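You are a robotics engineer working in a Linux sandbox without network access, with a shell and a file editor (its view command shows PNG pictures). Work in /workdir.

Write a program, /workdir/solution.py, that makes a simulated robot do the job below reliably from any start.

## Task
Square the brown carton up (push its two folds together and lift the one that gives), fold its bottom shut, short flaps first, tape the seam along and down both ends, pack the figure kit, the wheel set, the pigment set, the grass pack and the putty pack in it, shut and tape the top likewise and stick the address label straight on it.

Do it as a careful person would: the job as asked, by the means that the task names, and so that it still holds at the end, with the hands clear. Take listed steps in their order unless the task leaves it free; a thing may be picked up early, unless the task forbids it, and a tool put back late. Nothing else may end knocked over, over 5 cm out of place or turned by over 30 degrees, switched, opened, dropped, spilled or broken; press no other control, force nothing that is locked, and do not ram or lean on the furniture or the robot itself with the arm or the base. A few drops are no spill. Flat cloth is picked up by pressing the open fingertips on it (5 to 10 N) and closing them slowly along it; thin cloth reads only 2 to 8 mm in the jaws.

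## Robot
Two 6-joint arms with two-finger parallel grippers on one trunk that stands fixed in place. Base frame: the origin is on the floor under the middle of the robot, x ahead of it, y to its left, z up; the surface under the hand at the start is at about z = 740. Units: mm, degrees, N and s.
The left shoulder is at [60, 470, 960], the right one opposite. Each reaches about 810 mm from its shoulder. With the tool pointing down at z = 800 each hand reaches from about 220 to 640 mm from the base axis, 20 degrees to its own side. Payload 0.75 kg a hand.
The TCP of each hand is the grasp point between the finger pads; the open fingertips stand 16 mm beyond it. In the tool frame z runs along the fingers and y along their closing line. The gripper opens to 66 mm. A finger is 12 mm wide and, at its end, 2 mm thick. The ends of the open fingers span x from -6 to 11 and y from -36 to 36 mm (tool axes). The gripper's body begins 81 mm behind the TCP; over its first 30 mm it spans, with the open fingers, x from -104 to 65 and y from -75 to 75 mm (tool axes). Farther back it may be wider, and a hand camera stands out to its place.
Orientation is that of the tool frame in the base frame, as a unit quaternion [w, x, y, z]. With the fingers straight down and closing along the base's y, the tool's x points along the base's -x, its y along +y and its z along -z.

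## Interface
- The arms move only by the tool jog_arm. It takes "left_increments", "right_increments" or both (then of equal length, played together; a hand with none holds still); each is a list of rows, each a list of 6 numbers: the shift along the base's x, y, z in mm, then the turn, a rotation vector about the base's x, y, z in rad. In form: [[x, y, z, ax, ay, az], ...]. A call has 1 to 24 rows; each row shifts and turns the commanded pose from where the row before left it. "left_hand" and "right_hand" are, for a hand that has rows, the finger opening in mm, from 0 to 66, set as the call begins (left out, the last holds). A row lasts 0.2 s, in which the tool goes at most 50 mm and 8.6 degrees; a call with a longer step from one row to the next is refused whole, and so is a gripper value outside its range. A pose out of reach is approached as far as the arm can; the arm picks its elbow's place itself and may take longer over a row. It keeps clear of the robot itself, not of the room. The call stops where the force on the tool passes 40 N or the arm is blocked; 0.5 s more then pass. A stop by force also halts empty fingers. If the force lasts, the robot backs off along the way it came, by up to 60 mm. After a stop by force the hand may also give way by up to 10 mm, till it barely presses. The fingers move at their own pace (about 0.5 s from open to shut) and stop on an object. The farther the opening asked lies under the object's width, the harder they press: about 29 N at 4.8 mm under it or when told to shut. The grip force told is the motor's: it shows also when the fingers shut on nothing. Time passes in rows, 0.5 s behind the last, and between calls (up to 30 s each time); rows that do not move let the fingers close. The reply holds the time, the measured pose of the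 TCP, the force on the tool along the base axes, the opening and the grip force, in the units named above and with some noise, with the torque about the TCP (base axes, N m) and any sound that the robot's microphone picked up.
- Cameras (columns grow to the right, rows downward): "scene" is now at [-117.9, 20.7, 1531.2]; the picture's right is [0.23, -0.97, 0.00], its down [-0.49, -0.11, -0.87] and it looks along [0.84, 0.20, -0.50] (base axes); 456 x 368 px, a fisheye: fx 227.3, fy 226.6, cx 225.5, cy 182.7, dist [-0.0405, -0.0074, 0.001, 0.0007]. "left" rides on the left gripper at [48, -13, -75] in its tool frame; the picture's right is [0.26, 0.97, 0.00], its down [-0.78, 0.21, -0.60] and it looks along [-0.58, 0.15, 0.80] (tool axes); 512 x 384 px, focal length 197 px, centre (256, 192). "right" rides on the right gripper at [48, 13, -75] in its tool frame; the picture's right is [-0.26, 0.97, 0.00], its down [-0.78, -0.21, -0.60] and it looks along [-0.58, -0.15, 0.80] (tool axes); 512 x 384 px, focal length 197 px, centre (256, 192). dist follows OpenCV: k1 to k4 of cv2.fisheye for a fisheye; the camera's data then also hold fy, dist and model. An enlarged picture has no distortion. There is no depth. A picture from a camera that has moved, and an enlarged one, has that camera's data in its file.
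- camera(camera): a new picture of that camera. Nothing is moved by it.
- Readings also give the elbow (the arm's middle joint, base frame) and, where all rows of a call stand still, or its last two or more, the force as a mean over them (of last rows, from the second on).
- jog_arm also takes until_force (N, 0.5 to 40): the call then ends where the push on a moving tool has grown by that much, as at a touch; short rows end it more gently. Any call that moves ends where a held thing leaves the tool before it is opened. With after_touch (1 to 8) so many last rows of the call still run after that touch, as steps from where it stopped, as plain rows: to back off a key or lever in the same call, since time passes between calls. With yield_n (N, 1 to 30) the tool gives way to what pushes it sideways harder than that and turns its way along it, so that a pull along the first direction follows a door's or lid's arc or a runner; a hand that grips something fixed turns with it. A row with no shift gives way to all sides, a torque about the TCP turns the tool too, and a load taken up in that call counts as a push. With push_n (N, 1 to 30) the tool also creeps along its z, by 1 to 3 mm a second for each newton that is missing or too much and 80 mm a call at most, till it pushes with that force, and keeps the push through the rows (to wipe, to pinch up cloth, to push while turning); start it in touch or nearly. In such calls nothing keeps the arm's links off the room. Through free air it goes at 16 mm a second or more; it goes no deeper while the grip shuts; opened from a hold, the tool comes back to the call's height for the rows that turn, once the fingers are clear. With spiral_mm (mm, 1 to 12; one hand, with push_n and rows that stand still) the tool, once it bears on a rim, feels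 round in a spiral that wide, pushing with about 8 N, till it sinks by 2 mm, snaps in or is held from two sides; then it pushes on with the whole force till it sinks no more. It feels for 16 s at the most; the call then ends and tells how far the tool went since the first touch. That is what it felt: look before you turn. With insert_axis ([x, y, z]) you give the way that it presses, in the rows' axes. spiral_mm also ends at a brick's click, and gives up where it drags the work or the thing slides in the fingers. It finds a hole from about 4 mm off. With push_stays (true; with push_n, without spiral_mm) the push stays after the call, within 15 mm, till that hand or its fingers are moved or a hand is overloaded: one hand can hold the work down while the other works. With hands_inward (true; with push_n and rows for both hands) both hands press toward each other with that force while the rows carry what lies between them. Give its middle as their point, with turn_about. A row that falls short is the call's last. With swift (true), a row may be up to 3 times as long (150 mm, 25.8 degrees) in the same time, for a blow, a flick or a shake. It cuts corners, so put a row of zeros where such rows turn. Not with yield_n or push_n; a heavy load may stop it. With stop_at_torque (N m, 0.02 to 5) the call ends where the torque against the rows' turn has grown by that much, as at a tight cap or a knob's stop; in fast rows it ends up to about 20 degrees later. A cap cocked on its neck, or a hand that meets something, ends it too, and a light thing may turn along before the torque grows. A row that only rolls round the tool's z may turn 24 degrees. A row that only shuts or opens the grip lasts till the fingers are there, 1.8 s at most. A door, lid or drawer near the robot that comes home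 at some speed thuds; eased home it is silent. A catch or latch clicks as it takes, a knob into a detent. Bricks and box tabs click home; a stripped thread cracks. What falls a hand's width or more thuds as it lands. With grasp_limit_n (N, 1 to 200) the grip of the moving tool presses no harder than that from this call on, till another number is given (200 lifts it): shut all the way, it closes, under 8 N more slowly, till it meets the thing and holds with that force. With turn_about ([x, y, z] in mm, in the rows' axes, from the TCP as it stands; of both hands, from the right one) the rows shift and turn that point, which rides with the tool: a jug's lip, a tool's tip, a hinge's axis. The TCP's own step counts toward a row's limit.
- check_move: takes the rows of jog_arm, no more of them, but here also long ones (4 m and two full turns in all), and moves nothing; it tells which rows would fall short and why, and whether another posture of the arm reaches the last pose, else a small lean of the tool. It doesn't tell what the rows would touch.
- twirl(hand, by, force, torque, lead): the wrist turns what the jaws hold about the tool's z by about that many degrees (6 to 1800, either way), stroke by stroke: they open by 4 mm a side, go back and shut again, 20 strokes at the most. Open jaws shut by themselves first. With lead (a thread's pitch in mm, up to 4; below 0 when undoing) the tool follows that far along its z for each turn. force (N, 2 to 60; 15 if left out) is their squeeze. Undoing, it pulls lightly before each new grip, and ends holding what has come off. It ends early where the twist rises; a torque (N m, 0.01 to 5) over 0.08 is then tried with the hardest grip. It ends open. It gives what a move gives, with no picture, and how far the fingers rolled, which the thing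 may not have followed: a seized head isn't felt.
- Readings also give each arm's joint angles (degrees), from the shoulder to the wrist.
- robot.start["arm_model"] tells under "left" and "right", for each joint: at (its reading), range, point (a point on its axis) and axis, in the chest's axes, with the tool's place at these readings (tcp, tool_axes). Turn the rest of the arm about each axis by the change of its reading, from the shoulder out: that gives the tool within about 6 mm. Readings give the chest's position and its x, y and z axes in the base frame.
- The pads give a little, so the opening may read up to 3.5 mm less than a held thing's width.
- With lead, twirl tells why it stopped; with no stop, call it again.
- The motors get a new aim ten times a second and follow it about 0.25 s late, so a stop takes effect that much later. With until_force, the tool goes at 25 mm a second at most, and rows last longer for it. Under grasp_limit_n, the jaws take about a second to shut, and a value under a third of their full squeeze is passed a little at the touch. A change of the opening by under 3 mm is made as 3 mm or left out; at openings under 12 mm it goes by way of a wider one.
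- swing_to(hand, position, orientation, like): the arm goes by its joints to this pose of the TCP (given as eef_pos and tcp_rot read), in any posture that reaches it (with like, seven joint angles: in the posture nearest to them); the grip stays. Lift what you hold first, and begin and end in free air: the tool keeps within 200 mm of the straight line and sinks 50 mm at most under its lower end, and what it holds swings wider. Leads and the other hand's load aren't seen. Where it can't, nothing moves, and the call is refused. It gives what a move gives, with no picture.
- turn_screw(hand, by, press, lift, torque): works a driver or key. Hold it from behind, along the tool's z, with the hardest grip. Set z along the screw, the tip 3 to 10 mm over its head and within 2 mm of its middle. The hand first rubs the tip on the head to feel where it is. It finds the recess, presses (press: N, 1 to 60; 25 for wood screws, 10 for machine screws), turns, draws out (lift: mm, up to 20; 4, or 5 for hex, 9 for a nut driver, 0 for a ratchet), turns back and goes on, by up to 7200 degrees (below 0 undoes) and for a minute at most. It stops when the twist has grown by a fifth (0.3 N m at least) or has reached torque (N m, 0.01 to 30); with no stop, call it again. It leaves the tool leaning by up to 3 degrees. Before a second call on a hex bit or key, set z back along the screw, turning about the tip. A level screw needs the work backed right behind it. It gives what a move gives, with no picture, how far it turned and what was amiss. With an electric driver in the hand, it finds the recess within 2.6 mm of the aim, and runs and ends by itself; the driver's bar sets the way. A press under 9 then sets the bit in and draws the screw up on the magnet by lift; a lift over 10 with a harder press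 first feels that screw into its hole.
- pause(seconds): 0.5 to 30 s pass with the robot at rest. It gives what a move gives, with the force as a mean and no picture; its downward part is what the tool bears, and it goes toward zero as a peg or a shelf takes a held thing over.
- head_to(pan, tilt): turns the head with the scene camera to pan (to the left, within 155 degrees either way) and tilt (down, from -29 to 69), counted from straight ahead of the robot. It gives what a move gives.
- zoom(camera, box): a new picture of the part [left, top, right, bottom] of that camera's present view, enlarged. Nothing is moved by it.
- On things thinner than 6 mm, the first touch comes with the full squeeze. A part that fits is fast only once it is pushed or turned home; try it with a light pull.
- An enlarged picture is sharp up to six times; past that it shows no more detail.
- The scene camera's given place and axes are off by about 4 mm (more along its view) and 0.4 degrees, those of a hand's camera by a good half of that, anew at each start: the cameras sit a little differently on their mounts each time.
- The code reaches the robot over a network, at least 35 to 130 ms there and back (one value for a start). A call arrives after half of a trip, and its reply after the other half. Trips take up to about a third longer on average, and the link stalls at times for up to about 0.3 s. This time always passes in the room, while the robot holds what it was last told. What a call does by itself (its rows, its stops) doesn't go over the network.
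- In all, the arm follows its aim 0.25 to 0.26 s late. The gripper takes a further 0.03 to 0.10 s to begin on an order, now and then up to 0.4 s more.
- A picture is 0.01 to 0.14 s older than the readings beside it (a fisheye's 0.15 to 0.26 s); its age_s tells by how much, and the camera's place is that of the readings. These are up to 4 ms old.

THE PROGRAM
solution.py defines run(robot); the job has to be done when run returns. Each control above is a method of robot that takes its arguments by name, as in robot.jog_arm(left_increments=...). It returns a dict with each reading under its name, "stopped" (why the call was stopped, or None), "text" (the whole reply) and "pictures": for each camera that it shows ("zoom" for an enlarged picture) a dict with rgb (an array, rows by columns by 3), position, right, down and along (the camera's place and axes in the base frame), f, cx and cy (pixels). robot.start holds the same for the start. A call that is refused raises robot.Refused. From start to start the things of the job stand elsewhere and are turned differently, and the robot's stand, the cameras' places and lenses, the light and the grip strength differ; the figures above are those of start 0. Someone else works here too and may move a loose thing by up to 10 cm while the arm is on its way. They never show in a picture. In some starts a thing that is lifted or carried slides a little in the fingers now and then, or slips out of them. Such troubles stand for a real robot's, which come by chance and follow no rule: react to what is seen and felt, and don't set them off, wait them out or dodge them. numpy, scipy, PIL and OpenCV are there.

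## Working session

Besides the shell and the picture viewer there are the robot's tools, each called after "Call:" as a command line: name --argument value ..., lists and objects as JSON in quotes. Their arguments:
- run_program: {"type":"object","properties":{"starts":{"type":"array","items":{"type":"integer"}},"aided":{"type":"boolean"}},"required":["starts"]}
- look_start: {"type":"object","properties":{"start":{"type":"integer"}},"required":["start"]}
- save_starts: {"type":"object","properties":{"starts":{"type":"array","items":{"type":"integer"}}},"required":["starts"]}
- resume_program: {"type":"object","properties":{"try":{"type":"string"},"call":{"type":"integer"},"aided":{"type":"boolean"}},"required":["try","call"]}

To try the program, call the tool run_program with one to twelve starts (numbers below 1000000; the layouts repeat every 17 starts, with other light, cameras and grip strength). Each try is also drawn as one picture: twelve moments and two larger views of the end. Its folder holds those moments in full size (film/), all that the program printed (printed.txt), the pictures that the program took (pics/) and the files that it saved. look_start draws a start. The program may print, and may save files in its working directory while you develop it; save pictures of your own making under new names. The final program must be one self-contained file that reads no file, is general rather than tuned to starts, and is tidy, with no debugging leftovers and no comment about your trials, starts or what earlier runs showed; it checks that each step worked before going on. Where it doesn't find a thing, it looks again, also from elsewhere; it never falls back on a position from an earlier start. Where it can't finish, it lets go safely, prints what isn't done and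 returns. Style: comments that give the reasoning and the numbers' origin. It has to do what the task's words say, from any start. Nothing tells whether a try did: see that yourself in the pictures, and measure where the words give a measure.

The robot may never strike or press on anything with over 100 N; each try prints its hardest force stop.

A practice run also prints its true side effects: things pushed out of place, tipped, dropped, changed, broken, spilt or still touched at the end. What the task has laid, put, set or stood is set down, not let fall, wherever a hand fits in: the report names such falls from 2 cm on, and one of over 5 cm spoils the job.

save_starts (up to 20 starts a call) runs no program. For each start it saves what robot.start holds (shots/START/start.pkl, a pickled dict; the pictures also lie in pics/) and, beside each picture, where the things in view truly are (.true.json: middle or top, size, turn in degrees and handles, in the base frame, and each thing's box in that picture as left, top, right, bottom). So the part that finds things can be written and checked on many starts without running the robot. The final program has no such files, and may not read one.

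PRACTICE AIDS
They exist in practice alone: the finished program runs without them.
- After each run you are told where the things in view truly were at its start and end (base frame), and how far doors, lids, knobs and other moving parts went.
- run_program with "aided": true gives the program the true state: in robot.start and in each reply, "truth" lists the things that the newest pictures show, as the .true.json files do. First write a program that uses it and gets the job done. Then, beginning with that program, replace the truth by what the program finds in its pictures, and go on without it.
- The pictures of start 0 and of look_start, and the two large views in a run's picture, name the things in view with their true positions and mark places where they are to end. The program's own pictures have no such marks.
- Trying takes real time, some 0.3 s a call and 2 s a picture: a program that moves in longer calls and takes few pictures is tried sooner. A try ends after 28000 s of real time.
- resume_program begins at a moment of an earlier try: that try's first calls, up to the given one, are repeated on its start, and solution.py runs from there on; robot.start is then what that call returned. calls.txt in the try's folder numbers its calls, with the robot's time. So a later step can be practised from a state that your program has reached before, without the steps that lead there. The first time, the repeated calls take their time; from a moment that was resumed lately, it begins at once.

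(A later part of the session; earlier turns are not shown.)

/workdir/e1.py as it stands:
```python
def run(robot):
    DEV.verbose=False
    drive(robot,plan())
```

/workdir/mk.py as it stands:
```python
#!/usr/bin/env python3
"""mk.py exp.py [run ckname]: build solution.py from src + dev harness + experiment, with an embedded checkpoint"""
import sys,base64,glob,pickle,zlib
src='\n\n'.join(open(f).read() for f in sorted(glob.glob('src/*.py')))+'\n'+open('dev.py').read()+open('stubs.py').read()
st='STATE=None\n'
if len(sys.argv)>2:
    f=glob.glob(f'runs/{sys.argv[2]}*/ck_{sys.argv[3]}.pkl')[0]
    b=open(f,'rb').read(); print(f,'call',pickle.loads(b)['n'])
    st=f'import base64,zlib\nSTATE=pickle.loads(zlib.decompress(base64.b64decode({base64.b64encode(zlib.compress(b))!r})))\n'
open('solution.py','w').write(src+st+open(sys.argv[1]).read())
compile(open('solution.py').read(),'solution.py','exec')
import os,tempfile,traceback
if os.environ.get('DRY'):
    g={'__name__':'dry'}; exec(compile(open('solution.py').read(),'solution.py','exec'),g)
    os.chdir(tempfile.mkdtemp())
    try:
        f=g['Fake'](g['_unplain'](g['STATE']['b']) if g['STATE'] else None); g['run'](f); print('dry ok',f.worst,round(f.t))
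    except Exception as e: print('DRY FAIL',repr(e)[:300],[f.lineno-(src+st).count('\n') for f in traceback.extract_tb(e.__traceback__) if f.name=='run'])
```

```bash
cd /workdir && cat src/80_label.py src/90_run.py dev.py; python3 mk.py e1.py
```

```text
# ---------------------------------------------------------------- the label

LABEL = block(Pose(), (-57, 57), (-38, 38), (-0.2, 0))      # x runs along it, away from the end that is pinched
FEEDER = block(Pose(), (-22, 83), (-59, 59), (-75, -0.3))   # under it
LABEL_BITE = vec(-44, 0, 0)
LABEL_SPOT = flat_pose(WORK[0] - 10, 205, RIM_ON_BOTTOM)
# As the leaflet shows it: on one flap, along the seam, in the middle of its length; 5 mm from the carton's edge.
LABEL_PLACE = flat_pose(-34, 0, 2, 90)


def find_label(eye):
    return find(eye, "label", {"on its feeder": (Pose((TABLE + 75) * Z), [LABEL, FEEDER])},
                flat_pose(585, -40, 0), 130, 45, masked=False)


def label_on(eye, spot, part):
    return find(eye, "label", {"on the carton": (Pose(), [part])}, spot, 30, 20, span=300)


def on_right_wall(box, back=0):
    return box @ place((0, -END - 3.5 - back, -50), rx(50) @ rz(-90) @ DOWN)


def make_room(body, eye):
    """The hand has to come at the label low and from the work spot, so the carton is pushed to the left."""
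    box = find_carton(eye, boxes(RIM_ON_BOTTOM, CLOSED), (WORK[0], 115))
    if box.p[1] > LABEL_SPOT.p[1] - 20:
        return True
    body.swing(right=on_right_wall(box, 50) + 100 * Z, grip={"right": 66})
    body.move(right=on_right_wall(box, 12), free=True)
    confirm(eye, box)
    body.move(right=on_right_wall(box), speed=5)
    body.move(right=[on_right_wall(box.toward(LABEL_SPOT, t)) for t in np.linspace(0, 1, 6)[1:]], speed=12)
    body.move(right=on_right_wall(LABEL_SPOT, 40) + 20 * Z, speed=15)
    body.leave(["right"])


def pinching(label, skew):
    """One finger over the label's near end and one under it; the hand's rear camera is on the right."""
    return label @ place(LABEL_BITE, rz(skew) @ ry(-68) @ rz(-90) @ DOWN)


def take_label(body, eye):
    """Draws the label off its feeder. Gives the frame of its pinched end in the tool's frame."""
    label = find_label(eye)
    skew = next((s for s in range(0, 41, 4) if at_ease("right", pinching(label, s) + 25 * Z)), None)
    if skew is None:
        raise Trouble("the label lies out of reach")
    tool, back = pinching(label, skew), label.R @ rz(skew) @ -X
    body.swing(right=tool + 70 * back + 90 * Z, grip={"right": 24})
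    body.move(right=tool + 35 * back + 5 * Z, free=True)
    confirm(eye, label)
    body.move(right=tool, speed=6)
    body.grip("right", 0, rows=5, grasp_limit_n=200)
    body.move(right=[tool + 4 * back + 15 * Z, tool + 16 * back + 35 * Z, tool + 36 * back + 65 * Z], speed=4)
    body.move(right=tool + 90 * back + 135 * Z, speed=12)
    return Pose(TIP, axes(Y, x=tool.R.T @ label.R[:, 0]))


def laying(spot, held, rise):
    """The pinched end slopes by 28 degrees, so that the finger under it stays off the carton."""
    return spot @ Pose(LABEL_BITE + rise * Z, ry(28)) @ held.inv()


def on_label(spot, along, rise=0, force=0):
    return (spot @ place((along, 0, rise), ry(20) @ DOWN)).pushing(-force * Z)


def lay_label(body, eye, spot, held):
    """Lays the label's free end on the carton, and anew while it lies askew; it doesn't stick till it is pressed."""
    aim = spot
    for _ in range(4):
        body.move(right=laying(aim, held, 85), speed=15, free=True)
        body.move(right=laying(aim, held, 10), speed=5)
        lies = label_on(eye, spot, block(Pose(), (-20, 57), (-38, 38), (-0.2, 0)))
        if agree(lies, spot, 6, 2) and abs((spot.inv() @ lies.p)[1]) < 3:
            break
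        aim = spot @ lies.inv() @ aim
    return aim


def stick_label(body, eye):
    box = find_carton(eye, boxes(RIM_ON_BOTTOM, CLOSED), LABEL_SPOT.p[:2])
    spot = box @ LABEL_PLACE
    view = eye.view(spot.p, 300)
    if view.read(spot @ lattice((-50, 50), (-34, 34), (0, 0), n=15), view.white).mean() > 0.3:
        return True
    held = take_label(body, eye)
    body.swing(right=eased("right", laying(spot, held, 115) - 40 * Y))
    confirm(eye, box)
    aim = lay_label(body, eye, spot, held)
    body.swing(left=on_label(spot, 30, 90), grip={"left": 44})
    body.move(left=on_label(spot, 30, 20), free=True)
    body.move(left=[on_label(spot, 30), on_label(spot, 30, force=8)], speed=5)
    body.release("right", 10)
    body.move(right=laying(aim, held, 10) - 25 * aim.R[:, 0], speed=4)
    body.move(right=laying(aim, held, 35) - 60 * aim.R[:, 0], speed=10)
    body.leave(["right"])
    for along in (46, 23, 0, -23, -46):
        body.move(left=[body.arm["left"].goal.pushing(0 * Z) + 14 * Z, on_label(spot, along, 14), on_label(spot, along),
                        on_label(spot, along, force=9)], speed=7)
    body.leave(["left"])
    DBG('stuck', spot.inv() @ label_on(eye, spot, LABEL).p)
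# ---------------------------------------------------------------- the job

def withdraw(body):
    """Puts down what is still held, lets go, and takes both hands up and back to rest."""
    for hand, arm in body.arm.items():
        put_down, arm.put_down = arm.put_down, None
        with suppress(Trouble):
            if put_down and arm.width > 14:
                put_down()
        arm.unload()
        with suppress(Trouble):
            body.release(hand, min(66, arm.width + 12))
    for _ in range(3):
        with suppress(Trouble):
            return body.leave()


def see_through(body, eye, rounds, step, *args):
    """Repeats a step, which begins by looking and says True once it sees its work done."""
    reason = "it doesn't stay so"
    for _ in range(rounds):
        try:
            if step(body, eye, *args):
                return
        except Trouble as trouble:
            DBGT(body, step, trouble)
            reason = trouble
            withdraw(body)
    raise Trouble(reason)


def calibrate(body, eye):
    return eye.calibrate()


def shutting(side, rim):
    return [(f"fold the {side} flaps", 5, fold_flaps, rim), (f"tape half of the {side} seam", 10, tape_right_half, rim),
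            ("turn the carton across", 4, turn_across, rim), ("turn it on", 4, turn_along, rim),
            (f"tape the rest of the {side} seam", 10, tape_right_half, rim)]


PLAN = [("calibrate the hands", 2, calibrate), ("clear the work spot", 16, clear_packs),
        ("square the carton up", 12, square_up), ("stand it up", 4, stand_up), *shutting("bottom", RIM_ON_FLAPS),
        ("turn it over", 4, turn_over), ("open its top wide", 4, splay), ("pack the five packs", 14, pack_next),
        *shutting("top", RIM_ON_BOTTOM), ("push the carton aside", 4, make_room), ("stick the label on", 4, stick_label)]


def run(robot):
    body = Body(robot)
    eye = Eye(body)
    for n, (_, *step) in enumerate(PLAN):
        try:
            see_through(body, eye, *step)
        except Trouble as trouble:
            print(f"Stopped, because {trouble}. Not done: " + "; ".join(task for task, *_ in PLAN[n:]) + ".")
            return
    print("The carton is packed, taped and labelled.")
# ======== development harness ========
import pickle, json
np.set_printoptions(precision=1,suppress=True,linewidth=200)
A=vec
def _project(pic,P):
    d=np.asarray(P,float)-pic['position']
    x,y,z=d@pic['right'],d@pic['down'],d@pic['along']
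    if pic.get('model')=='fisheye':
        r=np.hypot(x,y); t=np.arctan2(r,z); k=pic['dist']
        td=t*(1+k[0]*t**2+k[1]*t**4+k[2]*t**6+k[3]*t**8)
        return np.stack([pic['cx']+pic['f']*td*x/r,pic['cy']+pic['fy']*td*y/r],-1)
    return np.stack([pic['cx']+pic['f']*x/z,pic['cy']+pic['f']*y/z],-1)
class DEV: n=0; time=0; T={}; scene=None; log=[]; verbose=True; last=None; robot=None; eye=None
def P(*a):
    with open('log.txt','a') as f: print(DEV.n,*a,file=f)
_call=Body.call
def call(s,tool,**kw):
    r=_call(s,tool,**kw); DEV.n+=1; DEV.last=r
    for t in r.get('truth') or []: DEV.T[t['name']]=dict(t,n=DEV.n)
    DEV.time=r.get('time',DEV.time)
    if 'scene' in (r.get('pictures') or {}): DEV.scene={k:v for k,v in r['pictures']['scene'].items() if k!='rgb'}
    if tool=='jog_arm':
        with open('tr.pkl','ab') as f: pickle.dump(dict(n=DEV.n,stopped=r['stopped'],**{h:dict(sent=(a.sent.p,a.sent.R),q=a.q,pose=(a.pose.p,a.pose.R),F=a.force,drag=a.drag,trim=a.trim,goal=(a.goal.p,a.goal.R,a.goal.force),w=a.width,T=r[h+'_ft_torque'],moved=h+'_increments' in kw) for h,a in s.arm.items()}),f)
    if tool not in('camera','zoom'):
        extra=[l for l in r['text'].split('\n') if not l.startswith(('left_','right_','time','chest','head','stops so far')) and not (l.startswith(('left joints allow','right joints allow')))]
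        if extra: P('   >>',' | '.join(extra)[:220])
    else:
        pic=r['pictures'].get('zoom') or r['pictures'].get(kw['camera'])
        pickle.dump(dict(pic=dict(pic,rgb=None),truth=r.get('truth') or [],table=DEV.eye and DEV.eye.table,arms={h:(a.pose.p,a.pose.R,a.q,a.width) for h,a in s.arm.items()},kw=kw,mount=DEV.eye and (DEV.eye.mount.p,DEV.eye.mount.R),tag=[f.name for f in __import__('traceback').extract_stack()][-8:-1]),open(f'p{DEV.n:04d}.pkl','wb'))
        cv2.imwrite(f'p{DEV.n:04d}.png',pic['rgb'][...,::-1])
    return r
Body.call=call
def show(s,h):
    a=s.arm[h]; e=a.held_back()
    P(h[0],a.pose.p.round().astype(int),'e',e[:3],e[3:].round().astype(int),'F',a.force.round().astype(int),'o',a.width,'q',a.q.round().astype(int))
_move=Body.move
def move(s,left=None,right=None,**kw):
    ok=_move(s,left,right,**kw)
    if DEV.verbose:
        for h,w in zip(HANDS,(left,right)):
            if w is not None: show(s,h)
    return ok
Body.move=move
_grip=Body.grip
def grip(s,hand,opening,**kw):
    w=_grip(s,hand,opening,**kw); DEV.verbose and P(hand[0],'grip',opening,'->',w); return w
Body.grip=grip
def dhead(b,pan,tilt):
    b.call('head_to',pan=pan,tilt=tilt); b.call('camera',camera='scene')
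def tell(r,tag=''):
    o=[]
    for t in r.get('truth') or []:
        n=t['name']; I=lambda v:[int(x) for x in v]
        if n=='brown carton': o.append(f"C{I(t['centre'])} yaw{t['yaw']:.0f} tilt{t['tilt']}")
        elif n=='brown carton inside': o.append(f"In{I(t['top'])}")
        elif 'now' in t: o.append(''.join(w[0] if w!='bottom' else 'B' for w in n.split()[2:] if w!='flap')+f"={t['now']:.0f}")
        elif 'gun' in n: o.append(f"gun{I(t['centre'])} {t['yaw']:.0f} {t['tilt']}")
        elif n not in('figure kit','wheel set','pigment set','grass pack','putty pack','address label','label feeder','carton leaflet'): o.append(str(t))
    P('T',tag,' '.join(sorted(o)))
def look(b,Pt,size=150,tag=''):
    u,v=_project(DEV.scene,Pt); u=int(np.clip(u-size/2,0,456-size)); v=int(np.clip(v-size/2,0,368-size))
    return b.call('zoom',camera='scene',box=[u,v,u+size,v+size])
def hlook(b,h,box=None,tag=''):
    r=b.call('camera',camera=h) if box is None else b.call('zoom',camera=h,box=box); tell(r,tag); return r
def _plain(o):
    if isinstance(o,dict): return {k:_plain(v) for k,v in o.items() if k not in('robot','body','put_down','parts')}
    if isinstance(o,(list,tuple)): return type(o)(_plain(v) for v in o)
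    if hasattr(o,'__dict__') and type(o).__name__ in globals(): return {'__cls':type(o).__name__,**_plain(o.__dict__)}
    return o
def _unplain(o):
    if isinstance(o,dict):
        d={k:_unplain(v) for k,v in o.items() if k!='__cls'}
        if '__cls' in o:
            x=object.__new__(globals()[o['__cls']]); x.__dict__.update(d)
            if o['__cls']=='Pose' and 'force' not in d: x.force=np.zeros(3)
            return x
        return d
    if isinstance(o,(list,tuple)): return type(o)(_unplain(v) for v in o)
    return o
def ck(b,name):
    pickle.dump(dict(b=_plain(b),n=DEV.n,T=DEV.T,scene=DEV.scene,**({'eye':_plain(DEV.eye)} if DEV.eye else {})),open(f'ck_{name}.pkl','wb')); P('CK',name,'t=%.0f'%DEV.time)
OFF0=dict(left=A(-1.3,-.05,-.02,2.23,0,-.79),right=A(1.03,.16,-.04,-1.29,-2.51,-1.61))
def begin(robot,cls=None):
    if STATE is None:
        for t in robot.start.get('truth') or []: DEV.T[t['name']]=t
        return (cls or Body)(robot)
    b=_unplain(STATE['b']); b.robot=robot; DEV.n=STATE['n']; DEV.T=STATE['T']; DEV.scene=STATE['scene']
    if cls: b.__class__=cls
    for h,a in b.arm.items():
        a.put_down=None
        if not hasattr(a,'offset'): a.offset=np.zeros(6); a.recalibrate(OFF0[h])
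    return b
def true_gun(b,h='right',fresh=True):
    if type(b.robot).__name__=='Fake':
        Rg=axes(vec(-.93,0,-.37),x=vec(-.37,0,.93)); return b.arm[h].pose@Pose(vec(-90,-39,233)-Rg@vec(142,-52,0),Rg)
    if fresh and DEV.T['red tape gun'].get('n')!=DEV.n: look(b,b.arm[h].pose@vec(-55,0,130),100)
    t=DEV.T['red tape gun']; c=A(*t['centre']); d=unit(c-A(*t['handles'][0]))
    z=unit(np.cross(d,b.arm[h].pose.R[:,1])); R=np.column_stack([d,np.cross(z,d),z])@rz(-10.6)
    G=Pose(c,R); rel=b.arm[h].pose.inv()@G
    P('ingun',rel@A(142,-52,0),rel@A(-93.4,-17.5,0),'swing %.0f lean %.0f'%(np.degrees(np.arctan2(rel.R[0,0],rel.R[2,0])),np.degrees(np.arcsin(rel.R[1,0]))))
    return G
def quick(b,tag=''):
    r=b.call('zoom',camera='scene',box=[130,60,330,260]); T={t['name']:t for t in r['truth']}; c=T.get('brown carton',{})
    P('Q',tag,c.get('centre'),c.get('yaw'),c.get('tilt'),' '.join(''.join(w[0] if w!='bottom' else 'B' for w in n.split()[2:] if w!='flap')+f"={t['now']:.1f}" for n,t in sorted(T.items()) if 'now' in t))
def tip(point,R): return Pose(np.asarray(point,float)-16*R[:,2],R)
def at(pt,R,local,F=(0,0,0)): return Pose(A(*pt)-R@A(*local),R,F)
RR=axes(-Z,y=Y)
class Fake:
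    """offline robot that follows its commands exactly: tests reach only"""
    def __init__(s,b=None):
        s.start=pickle.load(open('/workdir/shots/0/start.pkl','rb')); s.start['truth']=[]; s.worst={}; s.t=0
        s.pose={h:(b.arm[h].sent if b else Arm(h,s.start).pose) for h in HANDS}; s.q={h:(b.arm[h].q if b else Arm(h,s.start).q) for h in HANDS}
    def reply(s):
        r=dict(stopped=None,text='',truth=[],pictures={k:dict(s.start['pictures']['scene']) for k in('scene','zoom','left','right')})
        for h in HANDS:
            x,y,z,w=Rotation.from_matrix(s.pose[h].R).as_quat(); q=s.q[h]
            r.update({h+'_tcp_rot':[w,x,y,z],h+'_eef_pos':s.pose[h].p,h+'_joint angles':np.insert(q,2,0),h+'_wrist_force':[0,0,0],h+'_ft_torque':[0,0,0],h+'_opening':20})
        return r
    def jog_arm(s,**kw):
        for h in HANDS:
            for row in kw.get(h+'_increments') or []:
                s.pose[h]=s.pose[h].nudged(np.r_[row[:3],np.degrees(row[3:])]); q=inverse(h,s.pose[h],s.q[h])
                w=s.worst.setdefault(h,dict(slack=99,pitch=99,jump=0))
                w['slack']=min(w['slack'],round(slack(q))); w['pitch']=min(w['pitch'],round(abs(q[4]))); w['jump']=max(w['jump'],round(abs(q-s.q[h]).max())); s.q[h]=q
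        s.t+=.5+.2*max(len(kw.get(h+'_increments') or []) for h in HANDS)
        return s.reply()
    def __getattr__(s,n): return lambda **kw: s.reply()
def allq(b,tag=''):
    r=b.call('zoom',camera='scene',box=[100,20,340,260]); T={t['name']:t for t in r['truth']}; c=T.get('brown carton',{})
    P('Q',tag,c.get('centre'),c.get('yaw'),c.get('tilt'),' '.join(''.join(w[0] if w!='bottom' else 'B' for w in n.split()[2:] if w!='flap')+f"={t['now']:.0f}" for n,t in sorted(T.items()) if 'now' in t and(abs(t['now'])>.9) and n[13:] not in('back wall','right wall')))
def true_carton(b,fresh=True):
    """standing carton's frame (y along the seam) from the truth"""
    if fresh: b.call('zoom',camera='scene',box=[100,20,340,260])
    t=DEV.T['brown carton']; i=DEV.T['brown carton inside']
    C=Pose((i['top'][0],i['top'][1],0),rz(wrap(t['yaw']+90,180))); P('carton',C.p[:2],wrap(t['yaw']+90,180),i['n'],t['n']); return C
```

Call:
run_program --starts '[1,2,3,4]' --aided true

```text
start 1: the program ran to its end; ended at 1337 s after 658 calls; force stops 13, the hardest at 63 N; side effects: none; picture: runs/090_start1/film.png
truly, at the start (base frame, mm): brown carton middle [296.0, -192.0, 742.0], turned -74.0 degrees; figure kit middle [328.0, 159.0, 753.0], turned 107.0 degrees; brown carton inside top [257.0, -203.0, 819.0], turned -74.0 degrees; wheel set middle [406.0, 25.0, 755.0], turned -173.0 degrees; pigment set middle [435.0, 175.0, 757.0], turned 162.0 degrees; grass pack middle [490.0, 75.0, 752.0], turned -94.0 degrees; putty pack middle [569.0, 68.0, 754.0], turned 56.0 degrees; address label middle [582.0, -83.0, 815.0], turned -117.0 degrees; brown carton left top flap middle [363.0, -137.0, 748.0], turned to 0.0 degrees (shut 90.0, open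 0.0); brown carton front top flap middle [376.0, -169.0, 742.0], turned to -0.0 degrees (shut 90.0, open 0.0); brown carton left wall middle [286.0, -159.0, 748.0], turned to 2.0 degrees (shut 90.0, open 0.0); brown carton back top flap middle [418.0, -313.0, 751.0], turned to 0.0 degrees (shut 90.0, open 0.0); brown carton back wall middle [337.0, -336.0, 751.0], turned to 178.0 degrees (shut 90.0, open 0.0); brown carton left bottom flap middle [209.0, -181.0, 748.0], turned to 0.0 degrees (shut 90.0, open 0.0); brown carton front bottom flap middle [215.0, -216.0, 742.0], turned to -0.0 degrees (shut 90.0, open 0.0); brown carton back bottom flap middle [256.0, -360.0, 751.0], turned to 0.0 degrees (shut 90.0, open 0.0)
truly, at the end (base frame, mm): brown carton middle [258.0, 20.0, 787.0], turned 91.0 degrees; figure kit middle [392.0, 640.0, 753.0], turned 178.0 degrees; brown carton inside top [335.0, 21.0, 748.0], turned 91.0 degrees; wheel set middle [545.0, 366.0, 755.0], turned -180.0 degrees; pigment set middle [545.0, 605.0, 757.0], turned 180.0 degrees; grass pack middle [544.0, 485.0, 752.0], turned 0.0 degrees; putty pack middle [424.0, 435.0, 754.0], turned 177.0 degrees; address label middle [582.0, -83.0, 815.0], turned -117.0 degrees; brown carton right wall middle [333.0, 133.0, 787.0], turned to 90.0 degrees (shut 90.0, open 0.0); brown carton left top flap middle [337.0, -91.0, 867.0], turned to 0.0 degrees (shut 90.0, open 0.0); brown carton right top flap middle [333.0, 132.0, 867.0], turned to 1.0 degrees (shut 90.0, open 0.0); red tape gun middle [411.0, -527.0, 769.0], turned 1.0 degrees; brown carton right bottom flap middle [333.0, 95.0, 746.0], turned to 89.9 degrees (shut 90.0, open 0.0)
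truly, parts that move: brown carton left top flap turns from 90 (shut) to 0 (open) degrees: 0 at the start, 0 to 0 on the way, 0 at the end; brown carton front top flap turns from 90 (shut) to 0 (open) degrees: -0 at the start, -75.2 to 2.2 on the way, -42.4 at the end; brown carton left wall turns from 90 (shut) to 0 (open) degrees: 2 at the start, 2 to 133.3 on the way, 90 at the end; brown carton back top flap turns from 90 (shut) to 0 (open) degrees: 0 at the start, -76.4 to 1.7 on the way, -43 at the end; brown carton back wall turns from 90 (shut) to 0 (open) degrees: 178 at the start, 46.7 to 178 on the way, 90 at the end; brown carton left bottom flap turns from 90 (shut) to 0 (open) degrees: 0 at the start, 0 to 137.3 on the way, 89.9 at the end; brown carton front bottom flap turns from 90 (shut) to 0 (open) degrees: -0 at the start, -0 to 90.3 on the way, 90.2 at the end; brown carton back bottom flap turns from 90 (shut) to 0 (open) degrees: 0 at the start, 0 to 90.3 on the way, 90.2 at the end

start 2: the program ran to its end; ended at 1761 s after 787 calls; force stops 0; side effects: none; picture: runs/090_start2/film.png
truly, at the start (base frame, mm): brown carton middle [418.0, -118.0, 742.0], turned -89.0 degrees; figure kit middle [249.0, 28.0, 753.0], turned -97.0 degrees; brown carton inside top [379.0, -119.0, 818.0], turned -89.0 degrees; wheel set middle [261.0, 178.0, 755.0], turned 179.0 degrees; pigment set middle [478.0, 79.0, 757.0], turned -35.0 degrees; grass pack middle [377.0, 104.0, 752.0], turned -131.0 degrees; putty pack middle [573.0, 128.0, 754.0], turned -58.0 degrees; address label middle [575.0, -58.0, 815.0], turned -94.0 degrees; brown carton back bottom flap middle [336.0, -269.0, 751.0], turned to 0.0 degrees (shut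 90.0, open 0.0); brown carton back wall middle [420.0, -268.0, 751.0], turned to 178.0 degrees (shut 90.0, open 0.0); brown carton front bottom flap middle [335.0, -119.0, 742.0], turned to 0.0 degrees (shut 90.0, open 0.0); brown carton left bottom flap middle [338.0, -84.0, 748.0], turned to 0.0 degrees (shut 90.0, open 0.0); brown carton left wall middle [418.0, -83.0, 748.0], turned to 2.0 degrees (shut 90.0, open 0.0); brown carton back top flap middle [504.0, -267.0, 751.0], turned to 0.0 degrees (shut 90.0, open 0.0); brown carton front top flap middle [502.0, -117.0, 742.0], turned to 0.0 degrees (shut 90.0, open 0.0); brown carton left top flap middle [498.0, -82.0, 748.0], turned to 0.0 degrees (shut 90.0, open 0.0)
truly, at the end (base frame, mm): brown carton middle [262.0, 22.0, 861.0], turned -92.0 degrees; figure kit middle [546.0, 372.0, 753.0], turned 17.0 degrees; brown carton inside top [339.0, 19.0, 901.0], turned -92.0 degrees; wheel set middle [540.0, 613.0, 755.0], turned 1.0 degrees; pigment set middle [424.0, 444.0, 757.0], turned 1.0 degrees; grass pack middle [540.0, 494.0, 752.0], turned 1.0 degrees; putty pack middle [425.0, 564.0, 754.0], turned 1.0 degrees; address label middle [575.0, -58.0, 815.0], turned -94.0 degrees; brown carton right wall middle [335.0, -92.0, 861.0], turned to 90.1 degrees (shut 90.0, open 0.0); brown carton right bottom flap middle [336.0, -54.0, 903.0], turned to 90.0 degrees (shut 90.0, open 0.0); red tape gun middle [412.0, -467.0, 769.0], turned -8.0 degrees; brown carton front bottom flap middle [300.0, 20.0, 907.0], turned to 90.3 degrees (shut 90.0, open 0.0)
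truly, parts that move: brown carton back bottom flap turns from 90 (shut) to 0 (open) degrees: 0 at the start, -0.3 to 90.3 on the way, 90.3 at the end; brown carton back wall turns from 90 (shut) to 0 (open) degrees: 178 at the start, 47.5 to 178 on the way, 89.9 at the end; brown carton front bottom flap turns from 90 (shut) to 0 (open) degrees: 0 at the start, -0.4 to 90.3 on the way, 90.3 at the end; brown carton left bottom flap turns from 90 (shut) to 0 (open) degrees: 0 at the start, 0 to 136.8 on the way, 90 at the end; brown carton left wall turns from 90 (shut) to 0 (open) degrees: 2 at the start, 2 to 132.5 on the way, 90.1 at the end; brown carton back top flap turns from 90 (shut) to 0 (open) degrees: 0 at the start, -0.8 to 2.2 on the way, 1.4 at the end; brown carton front top flap turns from 90 (shut) to 0 (open) degrees: 0 at the start, -1.3 to 2.6 on the way, -0.5 at the end; brown carton left top flap turns from 90 (shut) to 0 (open) degrees: 0 at the start, 0 to 0 on the way, -0 at the end

start 3: the program ran to its end; ended at 375 s after 282 calls; force stops 0; side effects: none; picture: runs/090_start3/film.png
truly, at the start (base frame, mm): brown carton middle [318.0, -208.0, 742.0], turned -73.0 degrees; figure kit middle [243.0, -14.0, 753.0], turned -87.0 degrees; brown carton inside top [280.0, -219.0, 818.0], turned -73.0 degrees; wheel set middle [332.0, 34.0, 755.0], turned -87.0 degrees; pigment set middle [432.0, 53.0, 757.0], turned -138.0 degrees; grass pack middle [325.0, 122.0, 752.0], turned -43.0 degrees; putty pack middle [542.0, 16.0, 754.0], turned -139.0 degrees; address label middle [568.0, -120.0, 815.0], turned -108.0 degrees; brown carton back top flap middle [441.0, -327.0, 751.0], turned to 0.0 degrees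 (shut 90.0, open 0.0); brown carton back wall middle [361.0, -351.0, 751.0], turned to 178.0 degrees (shut 90.0, open 0.0); brown carton left top flap middle [384.0, -151.0, 748.0], turned to 0.0 degrees (shut 90.0, open 0.0); brown carton left wall middle [308.0, -174.0, 748.0], turned to 2.0 degrees (shut 90.0, open 0.0); brown carton back bottom flap middle [280.0, -375.0, 751.0], turned to 0.0 degrees (shut 90.0, open 0.0); carton leaflet middle [656.0, -482.0, 873.0], turned -90.0 degrees; brown carton front top flap middle [398.0, -184.0, 742.0], turned to 0.0 degrees (shut 90.0, open 0.0); red tape gun middle [347.0, -544.0, 769.0], turned -10.0 degrees
truly, at the end (base frame, mm): brown carton middle [318.0, -208.0, 742.0], turned -73.0 degrees; figure kit middle [243.0, -14.0, 753.0], turned -87.0 degrees; brown carton inside top [280.0, -219.0, 818.0], turned -73.0 degrees; wheel set middle [332.0, 34.0, 755.0], turned -87.0 degrees; pigment set middle [432.0, 53.0, 757.0], turned -138.0 degrees; grass pack middle [325.0, 122.0, 752.0], turned -43.0 degrees; putty pack middle [542.0, 16.0, 754.0], turned -139.0 degrees; address label middle [568.0, -120.0, 815.0], turned -108.0 degrees; brown carton back bottom flap middle [280.0, -375.0, 751.0], turned to 0.0 degrees (shut 90.0, open 0.0); brown carton back wall middle [361.0, -351.0, 751.0], turned to 178.0 degrees (shut 90.0, open 0.0); red tape gun middle [347.0, -544.0, 769.0], turned -10.0 degrees; brown carton back top flap middle [441.0, -327.0, 751.0], turned to 0.0 degrees (shut 90.0, open 0.0); brown carton front bottom flap middle [237.0, -232.0, 742.0], turned to 0.0 degrees (shut 90.0, open 0.0); brown carton left bottom flap middle [231.0, -197.0, 748.0], turned to 0.0 degrees (shut 90.0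, open 0.0)
truly, parts that move: brown carton back top flap turns from 90 (shut) to 0 (open) degrees: 0 at the start, 0 to 0 on the way, 0 at the end; brown carton back wall turns from 90 (shut) to 0 (open) degrees: 178 at the start, 178 to 178 on the way, 178 at the end; brown carton left top flap turns from 90 (shut) to 0 (open) degrees: 0 at the start, 0 to 0 on the way, 0 at the end; brown carton left wall turns from 90 (shut) to 0 (open) degrees: 2 at the start, 2 to 2 on the way, 2 at the end; brown carton back bottom flap turns from 90 (shut) to 0 (open) degrees: 0 at the start, 0 to 0 on the way, 0 at the end; brown carton front top flap turns from 90 (shut) to 0 (open) degrees: 0 at the start, 0 to 0 on the way, 0 at the end; brown carton left bottom flap turns from 90 (shut) to 0 (open) degrees: 0 at the start, 0 to 0 on the way, 0 at the end; brown carton front bottom flap turns from 90 (shut) to 0 (open) degrees: 0 at the start, 0 to 0 on the way, 0 at the end

start 4: the program ran to its end; ended at 1719 s after 769 calls; force stops 0; side effects: none; picture: runs/090_start4/film.png
truly, at the start (base frame, mm): brown carton middle [365.0, -115.0, 742.0], turned -90.0 degrees; figure kit middle [270.0, 82.0, 753.0], turned -90.0 degrees; brown carton inside top [325.0, -115.0, 818.0], turned -90.0 degrees; wheel set middle [349.0, 150.0, 755.0], turned -156.0 degrees; pigment set middle [540.0, -181.0, 757.0], turned 63.0 degrees; grass pack middle [538.0, 175.0, 752.0], turned -6.0 degrees; putty pack middle [584.0, 51.0, 754.0], turned 12.0 degrees; address label middle [580.0, -60.0, 815.0], turned -90.0 degrees; brown carton left wall middle [365.0, -80.0, 748.0], turned to 2.0 degrees (shut 90.0, open 0.0); brown carton left bottom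 flap middle [285.0, -80.0, 748.0], turned to 0.0 degrees (shut 90.0, open 0.0); brown carton left top flap middle [445.0, -80.0, 748.0], turned to 0.0 degrees (shut 90.0, open 0.0); brown carton back wall middle [365.0, -265.0, 751.0], turned to 178.0 degrees (shut 90.0, open 0.0); brown carton front bottom flap middle [281.0, -115.0, 742.0], turned to 0.0 degrees (shut 90.0, open 0.0); brown carton back bottom flap middle [281.0, -265.0, 751.0], turned to 0.0 degrees (shut 90.0, open 0.0); brown carton back top flap middle [449.0, -265.0, 751.0], turned to 0.0 degrees (shut 90.0, open 0.0); brown carton front top flap middle [449.0, -115.0, 742.0], turned to 0.0 degrees (shut 90.0, open 0.0)
truly, at the end (base frame, mm): brown carton middle [422.0, 207.0, 787.0], turned -91.0 degrees; figure kit middle [323.0, 288.0, 760.0], turned 180.0 degrees; brown carton inside top [345.0, 208.0, 748.0], turned -91.0 degrees; wheel set middle [323.0, 120.0, 762.0], turned -1.0 degrees; grass pack middle [322.0, 179.0, 758.0], turned -179.0 degrees; putty pack middle [324.0, 196.0, 782.0], turned 179.0 degrees; address label middle [310.0, 207.0, 835.0], turned -1.0 degrees; brown carton left top flap middle [346.0, 281.0, 829.0], turned to 89.9 degrees (shut 90.0, open 0.0); brown carton back top flap middle [306.0, 208.0, 833.0], turned to 90.2 degrees (shut 90.0, open 0.0); brown carton left wall middle [346.0, 319.0, 787.0], turned to 89.8 degrees (shut 90.0, open 0.0); brown carton front top flap middle [384.0, 207.0, 833.0], turned to 90.2 degrees (shut 90.0, open 0.0); brown carton back wall middle [268.0, 208.0, 787.0], turned to 90.2 degrees (shut 90.0, open 0.0); brown carton right top flap middle [344.0, 134.0, 829.0], turned to 89.9 degrees (shut 90.0, open 0.0);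 red tape gun middle [389.0, -483.0, 769.0], turned -12.0 degrees; brown carton left bottom flap middle [346.0, 281.0, 745.0], turned to 89.7 degrees (shut 90.0, open 0.0); brown carton back bottom flap middle [306.0, 208.0, 742.0], turned to 90.0 degrees (shut 90.0, open 0.0)
truly, parts that move: brown carton left wall turns from 90 (shut) to 0 (open) degrees: 2 at the start, 2 to 133.5 on the way, 89.8 at the end; brown carton left bottom flap turns from 90 (shut) to 0 (open) degrees: 0 at the start, 0 to 137.4 on the way, 89.7 at the end; brown carton left top flap turns from 90 (shut) to 0 (open) degrees: 0 at the start, 0 to 136.5 on the way, 89.9 at the end; brown carton back wall turns from 90 (shut) to 0 (open) degrees: 178 at the start, 46.5 to 178 on the way, 90.2 at the end; brown carton front bottom flap turns from 90 (shut) to 0 (open) degrees: 0 at the start, 0 to 90.3 on the way, 90 at the end; brown carton back bottom flap turns from 90 (shut) to 0 (open) degrees: 0 at the start, 0 to 90.3 on the way, 90 at the end; brown carton back top flap turns from 90 (shut) to 0 (open) degrees: 0 at the start, -70.5 to 90.3 on the way, 90.2 at the end; brown carton front top flap turns from 90 (shut) to 0 (open) degrees: 0 at the start, -76.1 to 90.3 on the way, 90.2 at the end
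```

```bash
cd /workdir && N=400 ./G 090 'TROUBLE|CK s|GAVE|ALL DONE|>>' | cut -c1-200 | awk 'NR<=140'
```

```text
== 090_start1
41 CK s00_calibrate t=51
142 CK s01_clear_packs t=209
181 CK s02_square_up t=344
196 CK s03_stand_up t=395
229 CK s04_fold_flaps t=526
252 >> heard: rip
253 >> heard: rip, rip, rip
254 >> heard: rip
263 >> heard: rip
264 >> heard: snap
285 CK s05_tape_right_half t=659
299 CK s06_turn_across t=686
312 CK s07_turn_along t=713
335 >> heard: rip
336 >> heard: rip, rip, rip
346 >> heard: snap, rip
348 >> heard: snap
385 >> heard: rip
386 >> heard: rip, rip, rip
391 >> heard: rip
396 >> heard: snap, rip
397 >> heard: snap
457 >> heard: rip
458 >> heard: rip, rip, rip
459 >> heard: rip
468 >> heard: rip
469 >> heard: snap
490 CK s08_tape_right_half t=1116
508 CK s09_turn_over t=1160
520 CK s10_splay t=1194
531 TROUBLE pack_next the figure kit has been moved ['pack_next:1372', 'pick_pack:917', 'confirm_pack:846']
541 >> stopped in row 8 (left hand): the force on the tool passed its limit at 51 N (the readings are from after the stop); the commanded pose is now the measured one
541 TROUBLE pack_next an arm was stopped (stopped in row 8 (left hand): the force on the tool passed its limit at 51 N (the readings are from after the stop); the commanded pose is now the measured on
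551 >> stopped in row 7 (left hand): the force on the tool passed its limit at 42 N (the readings are from after the stop); the commanded pose is now the measured one
551 TROUBLE pack_next an arm was stopped (stopped in row 7 (left hand): the force on the tool passed its limit at 42 N (the readings are from after the stop); the commanded pose is now the measured on
561 >> stopped in row 6 (left hand): the force on the tool passed its limit at 44 N (the readings are from after the stop); the commanded pose is now the measured one
561 TROUBLE pack_next an arm was stopped (stopped in row 6 (left hand): the force on the tool passed its limit at 44 N (the readings are from after the stop); the commanded pose is now the measured on
570 >> stopped in row 2 (left hand): the force on the tool passed its limit at 54 N (the readings are from after the stop); the commanded pose is now the measured one
570 TROUBLE pack_next an arm was stopped (stopped in row 2 (left hand): the force on the tool passed its limit at 54 N (the readings are from after the stop); the commanded pose is now the measured on
579 >> stopped in row 2 (left hand): the force on the tool passed its limit at 63 N (the readings are from after the stop); the commanded pose is now the measured one
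579 TROUBLE pack_next an arm was stopped (stopped in row 2 (left hand): the force on the tool passed its limit at 63 N (the readings are from after the stop); the commanded pose is now the measured on
588 >> stopped in row 2 (left hand): the force on the tool passed its limit at 54 N (the readings are from after the stop); the commanded pose is now the measured one
588 TROUBLE pack_next an arm was stopped (stopped in row 2 (left hand): the force on the tool passed its limit at 54 N (the readings are from after the stop); the commanded pose is now the measured on
598 >> stopped in row 7 (left hand): the force on the tool passed its limit at 48 N (the readings are from after the stop); the commanded pose is now the measured one
598 TROUBLE pack_next an arm was stopped (stopped in row 7 (left hand): the force on the tool passed its limit at 48 N (the readings are from after the stop); the commanded pose is now the measured on
608 >> stopped in row 6 (left hand): the force on the tool passed its limit at 41 N (the readings are from after the stop); the commanded pose is now the measured one
608 TROUBLE pack_next an arm was stopped (stopped in row 6 (left hand): the force on the tool passed its limit at 41 N (the readings are from after the stop); the commanded pose is now the measured on
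618 >> stopped in row 6 (left hand): the force on the tool passed its limit at 43 N (the readings are from after the stop); the commanded pose is now the measured one
618 TROUBLE pack_next an arm was stopped (stopped in row 6 (left hand): the force on the tool passed its limit at 43 N (the readings are from after the stop); the commanded pose is now the measured on
627 >> stopped in row 2 (left hand): the force on the tool passed its limit at 49 N (the readings are from after the stop); the commanded pose is now the measured one
627 TROUBLE pack_next an arm was stopped (stopped in row 2 (left hand): the force on the tool passed its limit at 49 N (the readings are from after the stop); the commanded pose is now the measured on
637 >> stopped in row 6 (left hand): the force on the tool passed its limit at 42 N (the readings are from after the stop); the commanded pose is now the measured one
637 TROUBLE pack_next an arm was stopped (stopped in row 6 (left hand): the force on the tool passed its limit at 42 N (the readings are from after the stop); the commanded pose is now the measured on
647 >> stopped in row 6 (left hand): the force on the tool passed its limit at 45 N (the readings are from after the stop); the commanded pose is now the measured one
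647 TROUBLE pack_next an arm was stopped (stopped in row 6 (left hand): the force on the tool passed its limit at 45 N (the readings are from after the stop); the commanded pose is now the measured on
656 >> stopped in row 2 (left hand): the force on the tool passed its limit at 51 N (the readings are from after the stop); the commanded pose is now the measured one
656 TROUBLE pack_next an arm was stopped (stopped in row 2 (left hand): the force on the tool passed its limit at 51 N (the readings are from after the stop); the commanded pose is now the measured on
658 TROUBLE s11_pack_next an arm was stopped (stopped in row 2 (left hand): the force on the tool passed its limit at 51 N (the readings are from after the stop); the commanded pose is now the measure
658 GAVE UP
== 090_start2
41 CK s00_calibrate t=53
135 TROUBLE clear_packs the pigment set isn't to be seen ['clear_packs:963', 'find_packs:827']
150 TROUBLE clear_packs the pigment set isn't to be seen ['clear_packs:963', 'find_packs:827']
195 TROUBLE clear_packs the pigment set isn't to be seen ['clear_packs:963', 'find_packs:827']
210 TROUBLE clear_packs the pigment set isn't to be seen ['clear_packs:963', 'find_packs:827']
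225 CK s01_clear_packs t=348
277 CK s02_square_up t=516
292 CK s03_stand_up t=566
325 CK s04_fold_flaps t=701
348 >> heard: rip
349 >> heard: rip, rip, rip
359 >> heard: snap, rip
361 >> heard: snap
398 >> heard: rip
399 >> heard: rip, rip, rip
409 >> heard: snap, rip
410 >> heard: snap
448 >> heard: rip
449 >> heard: rip, rip, rip
459 >> heard: snap, rip
460 >> heard: snap
498 >> heard: rip
499 >> heard: rip, rip, rip
509 >> heard: snap, rip
510 >> heard: snap
548 >> heard: rip
549 >> heard: rip, rip, rip
559 >> heard: snap, rip
560 >> heard: snap
598 >> heard: rip
599 >> heard: rip, rip, rip
609 >> heard: snap, rip, rip
610 >> heard: snap
648 >> heard: rip
649 >> heard: rip, rip, rip
659 >> heard: snap, rip
660 >> heard: snap
711 >> heard: rip
712 >> heard: rip, rip, rip
722 >> heard: snap, rip
723 >> heard: snap
761 >> heard: rip
762 >> heard: rip, rip, rip
772 >> heard: snap, rip
773 >> heard: snap
787 TROUBLE s05_tape_right_half it doesn't stay so ['<lambda>:1972', 'see_through:1746']
787 GAVE UP
== 090_start3
41 CK s00_calibrate t=52
55 TROUBLE clear_packs the pigment set isn't to be seen ['clear_packs:963', 'find_packs:827']
70 TROUBLE clear_packs the pigment set isn't to be seen ['clear_packs:963', 'find_packs:827']
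85 TROUBLE clear_packs the pigment set isn't to be seen ['clear_packs:963', 'find_packs:827']
100 TROUBLE clear_packs the pigment set isn't to be seen ['clear_packs:963', 'find_packs:827']
115 TROUBLE clear_packs the pigment set isn't to be seen ['clear_packs:963', 'find_packs:827']
130 TROUBLE clear_packs the pigment set isn't to be seen ['clear_packs:963', 'find_packs:827']
145 TROUBLE clear_packs the pigment set isn't to be seen ['clear_packs:963', 'find_packs:827']
160 TROUBLE clear_packs the pigment set isn't to be seen ['clear_packs:963', 'find_packs:827']
175 TROUBLE clear_packs the pigment set isn't to be seen ['clear_packs:963', 'find_packs:827']
190 TROUBLE clear_packs the pigment set isn't to be seen ['clear_packs:963', 'find_packs:827']
205 TROUBLE clear_packs the pigment set isn't to be seen ['clear_packs:963', 'find_packs:827']
220 TROUBLE clear_packs the pigment set isn't to be seen ['clear_packs:963', 'find_packs:827']
235 TROUBLE clear_packs the pigment set isn't to be seen ['clear_packs:963', 'find_packs:827']
250 TROUBLE clear_packs the pigment set isn't to be seen ['clear_packs:963', 'find_packs:827']
265 TROUBLE clear_packs the pigment set isn't to be seen ['clear_packs:963', 'find_packs:827']
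280 TROUBLE clear_packs the pigment set isn't to be seen ['clear_packs:963', 'find_packs:827']
282 TROUBLE s01_clear_packs the pigment set isn't to be seen ['<lambda>:1972', 'see_through:1746']
282 GAVE UP
== 090_start4
41 CK s00_calibrate t=50
164 CK s01_clear_packs t=254
203 CK s02_square_up t=387
218 CK s03_stand_up t=437
251 CK s04_fold_flaps t=567
274 >> heard: rip
275 >> heard: rip, rip, rip
276 >> heard: rip
285 >> heard: rip
286 >> heard: snap
307 CK s05_tape_right_half t=695
```

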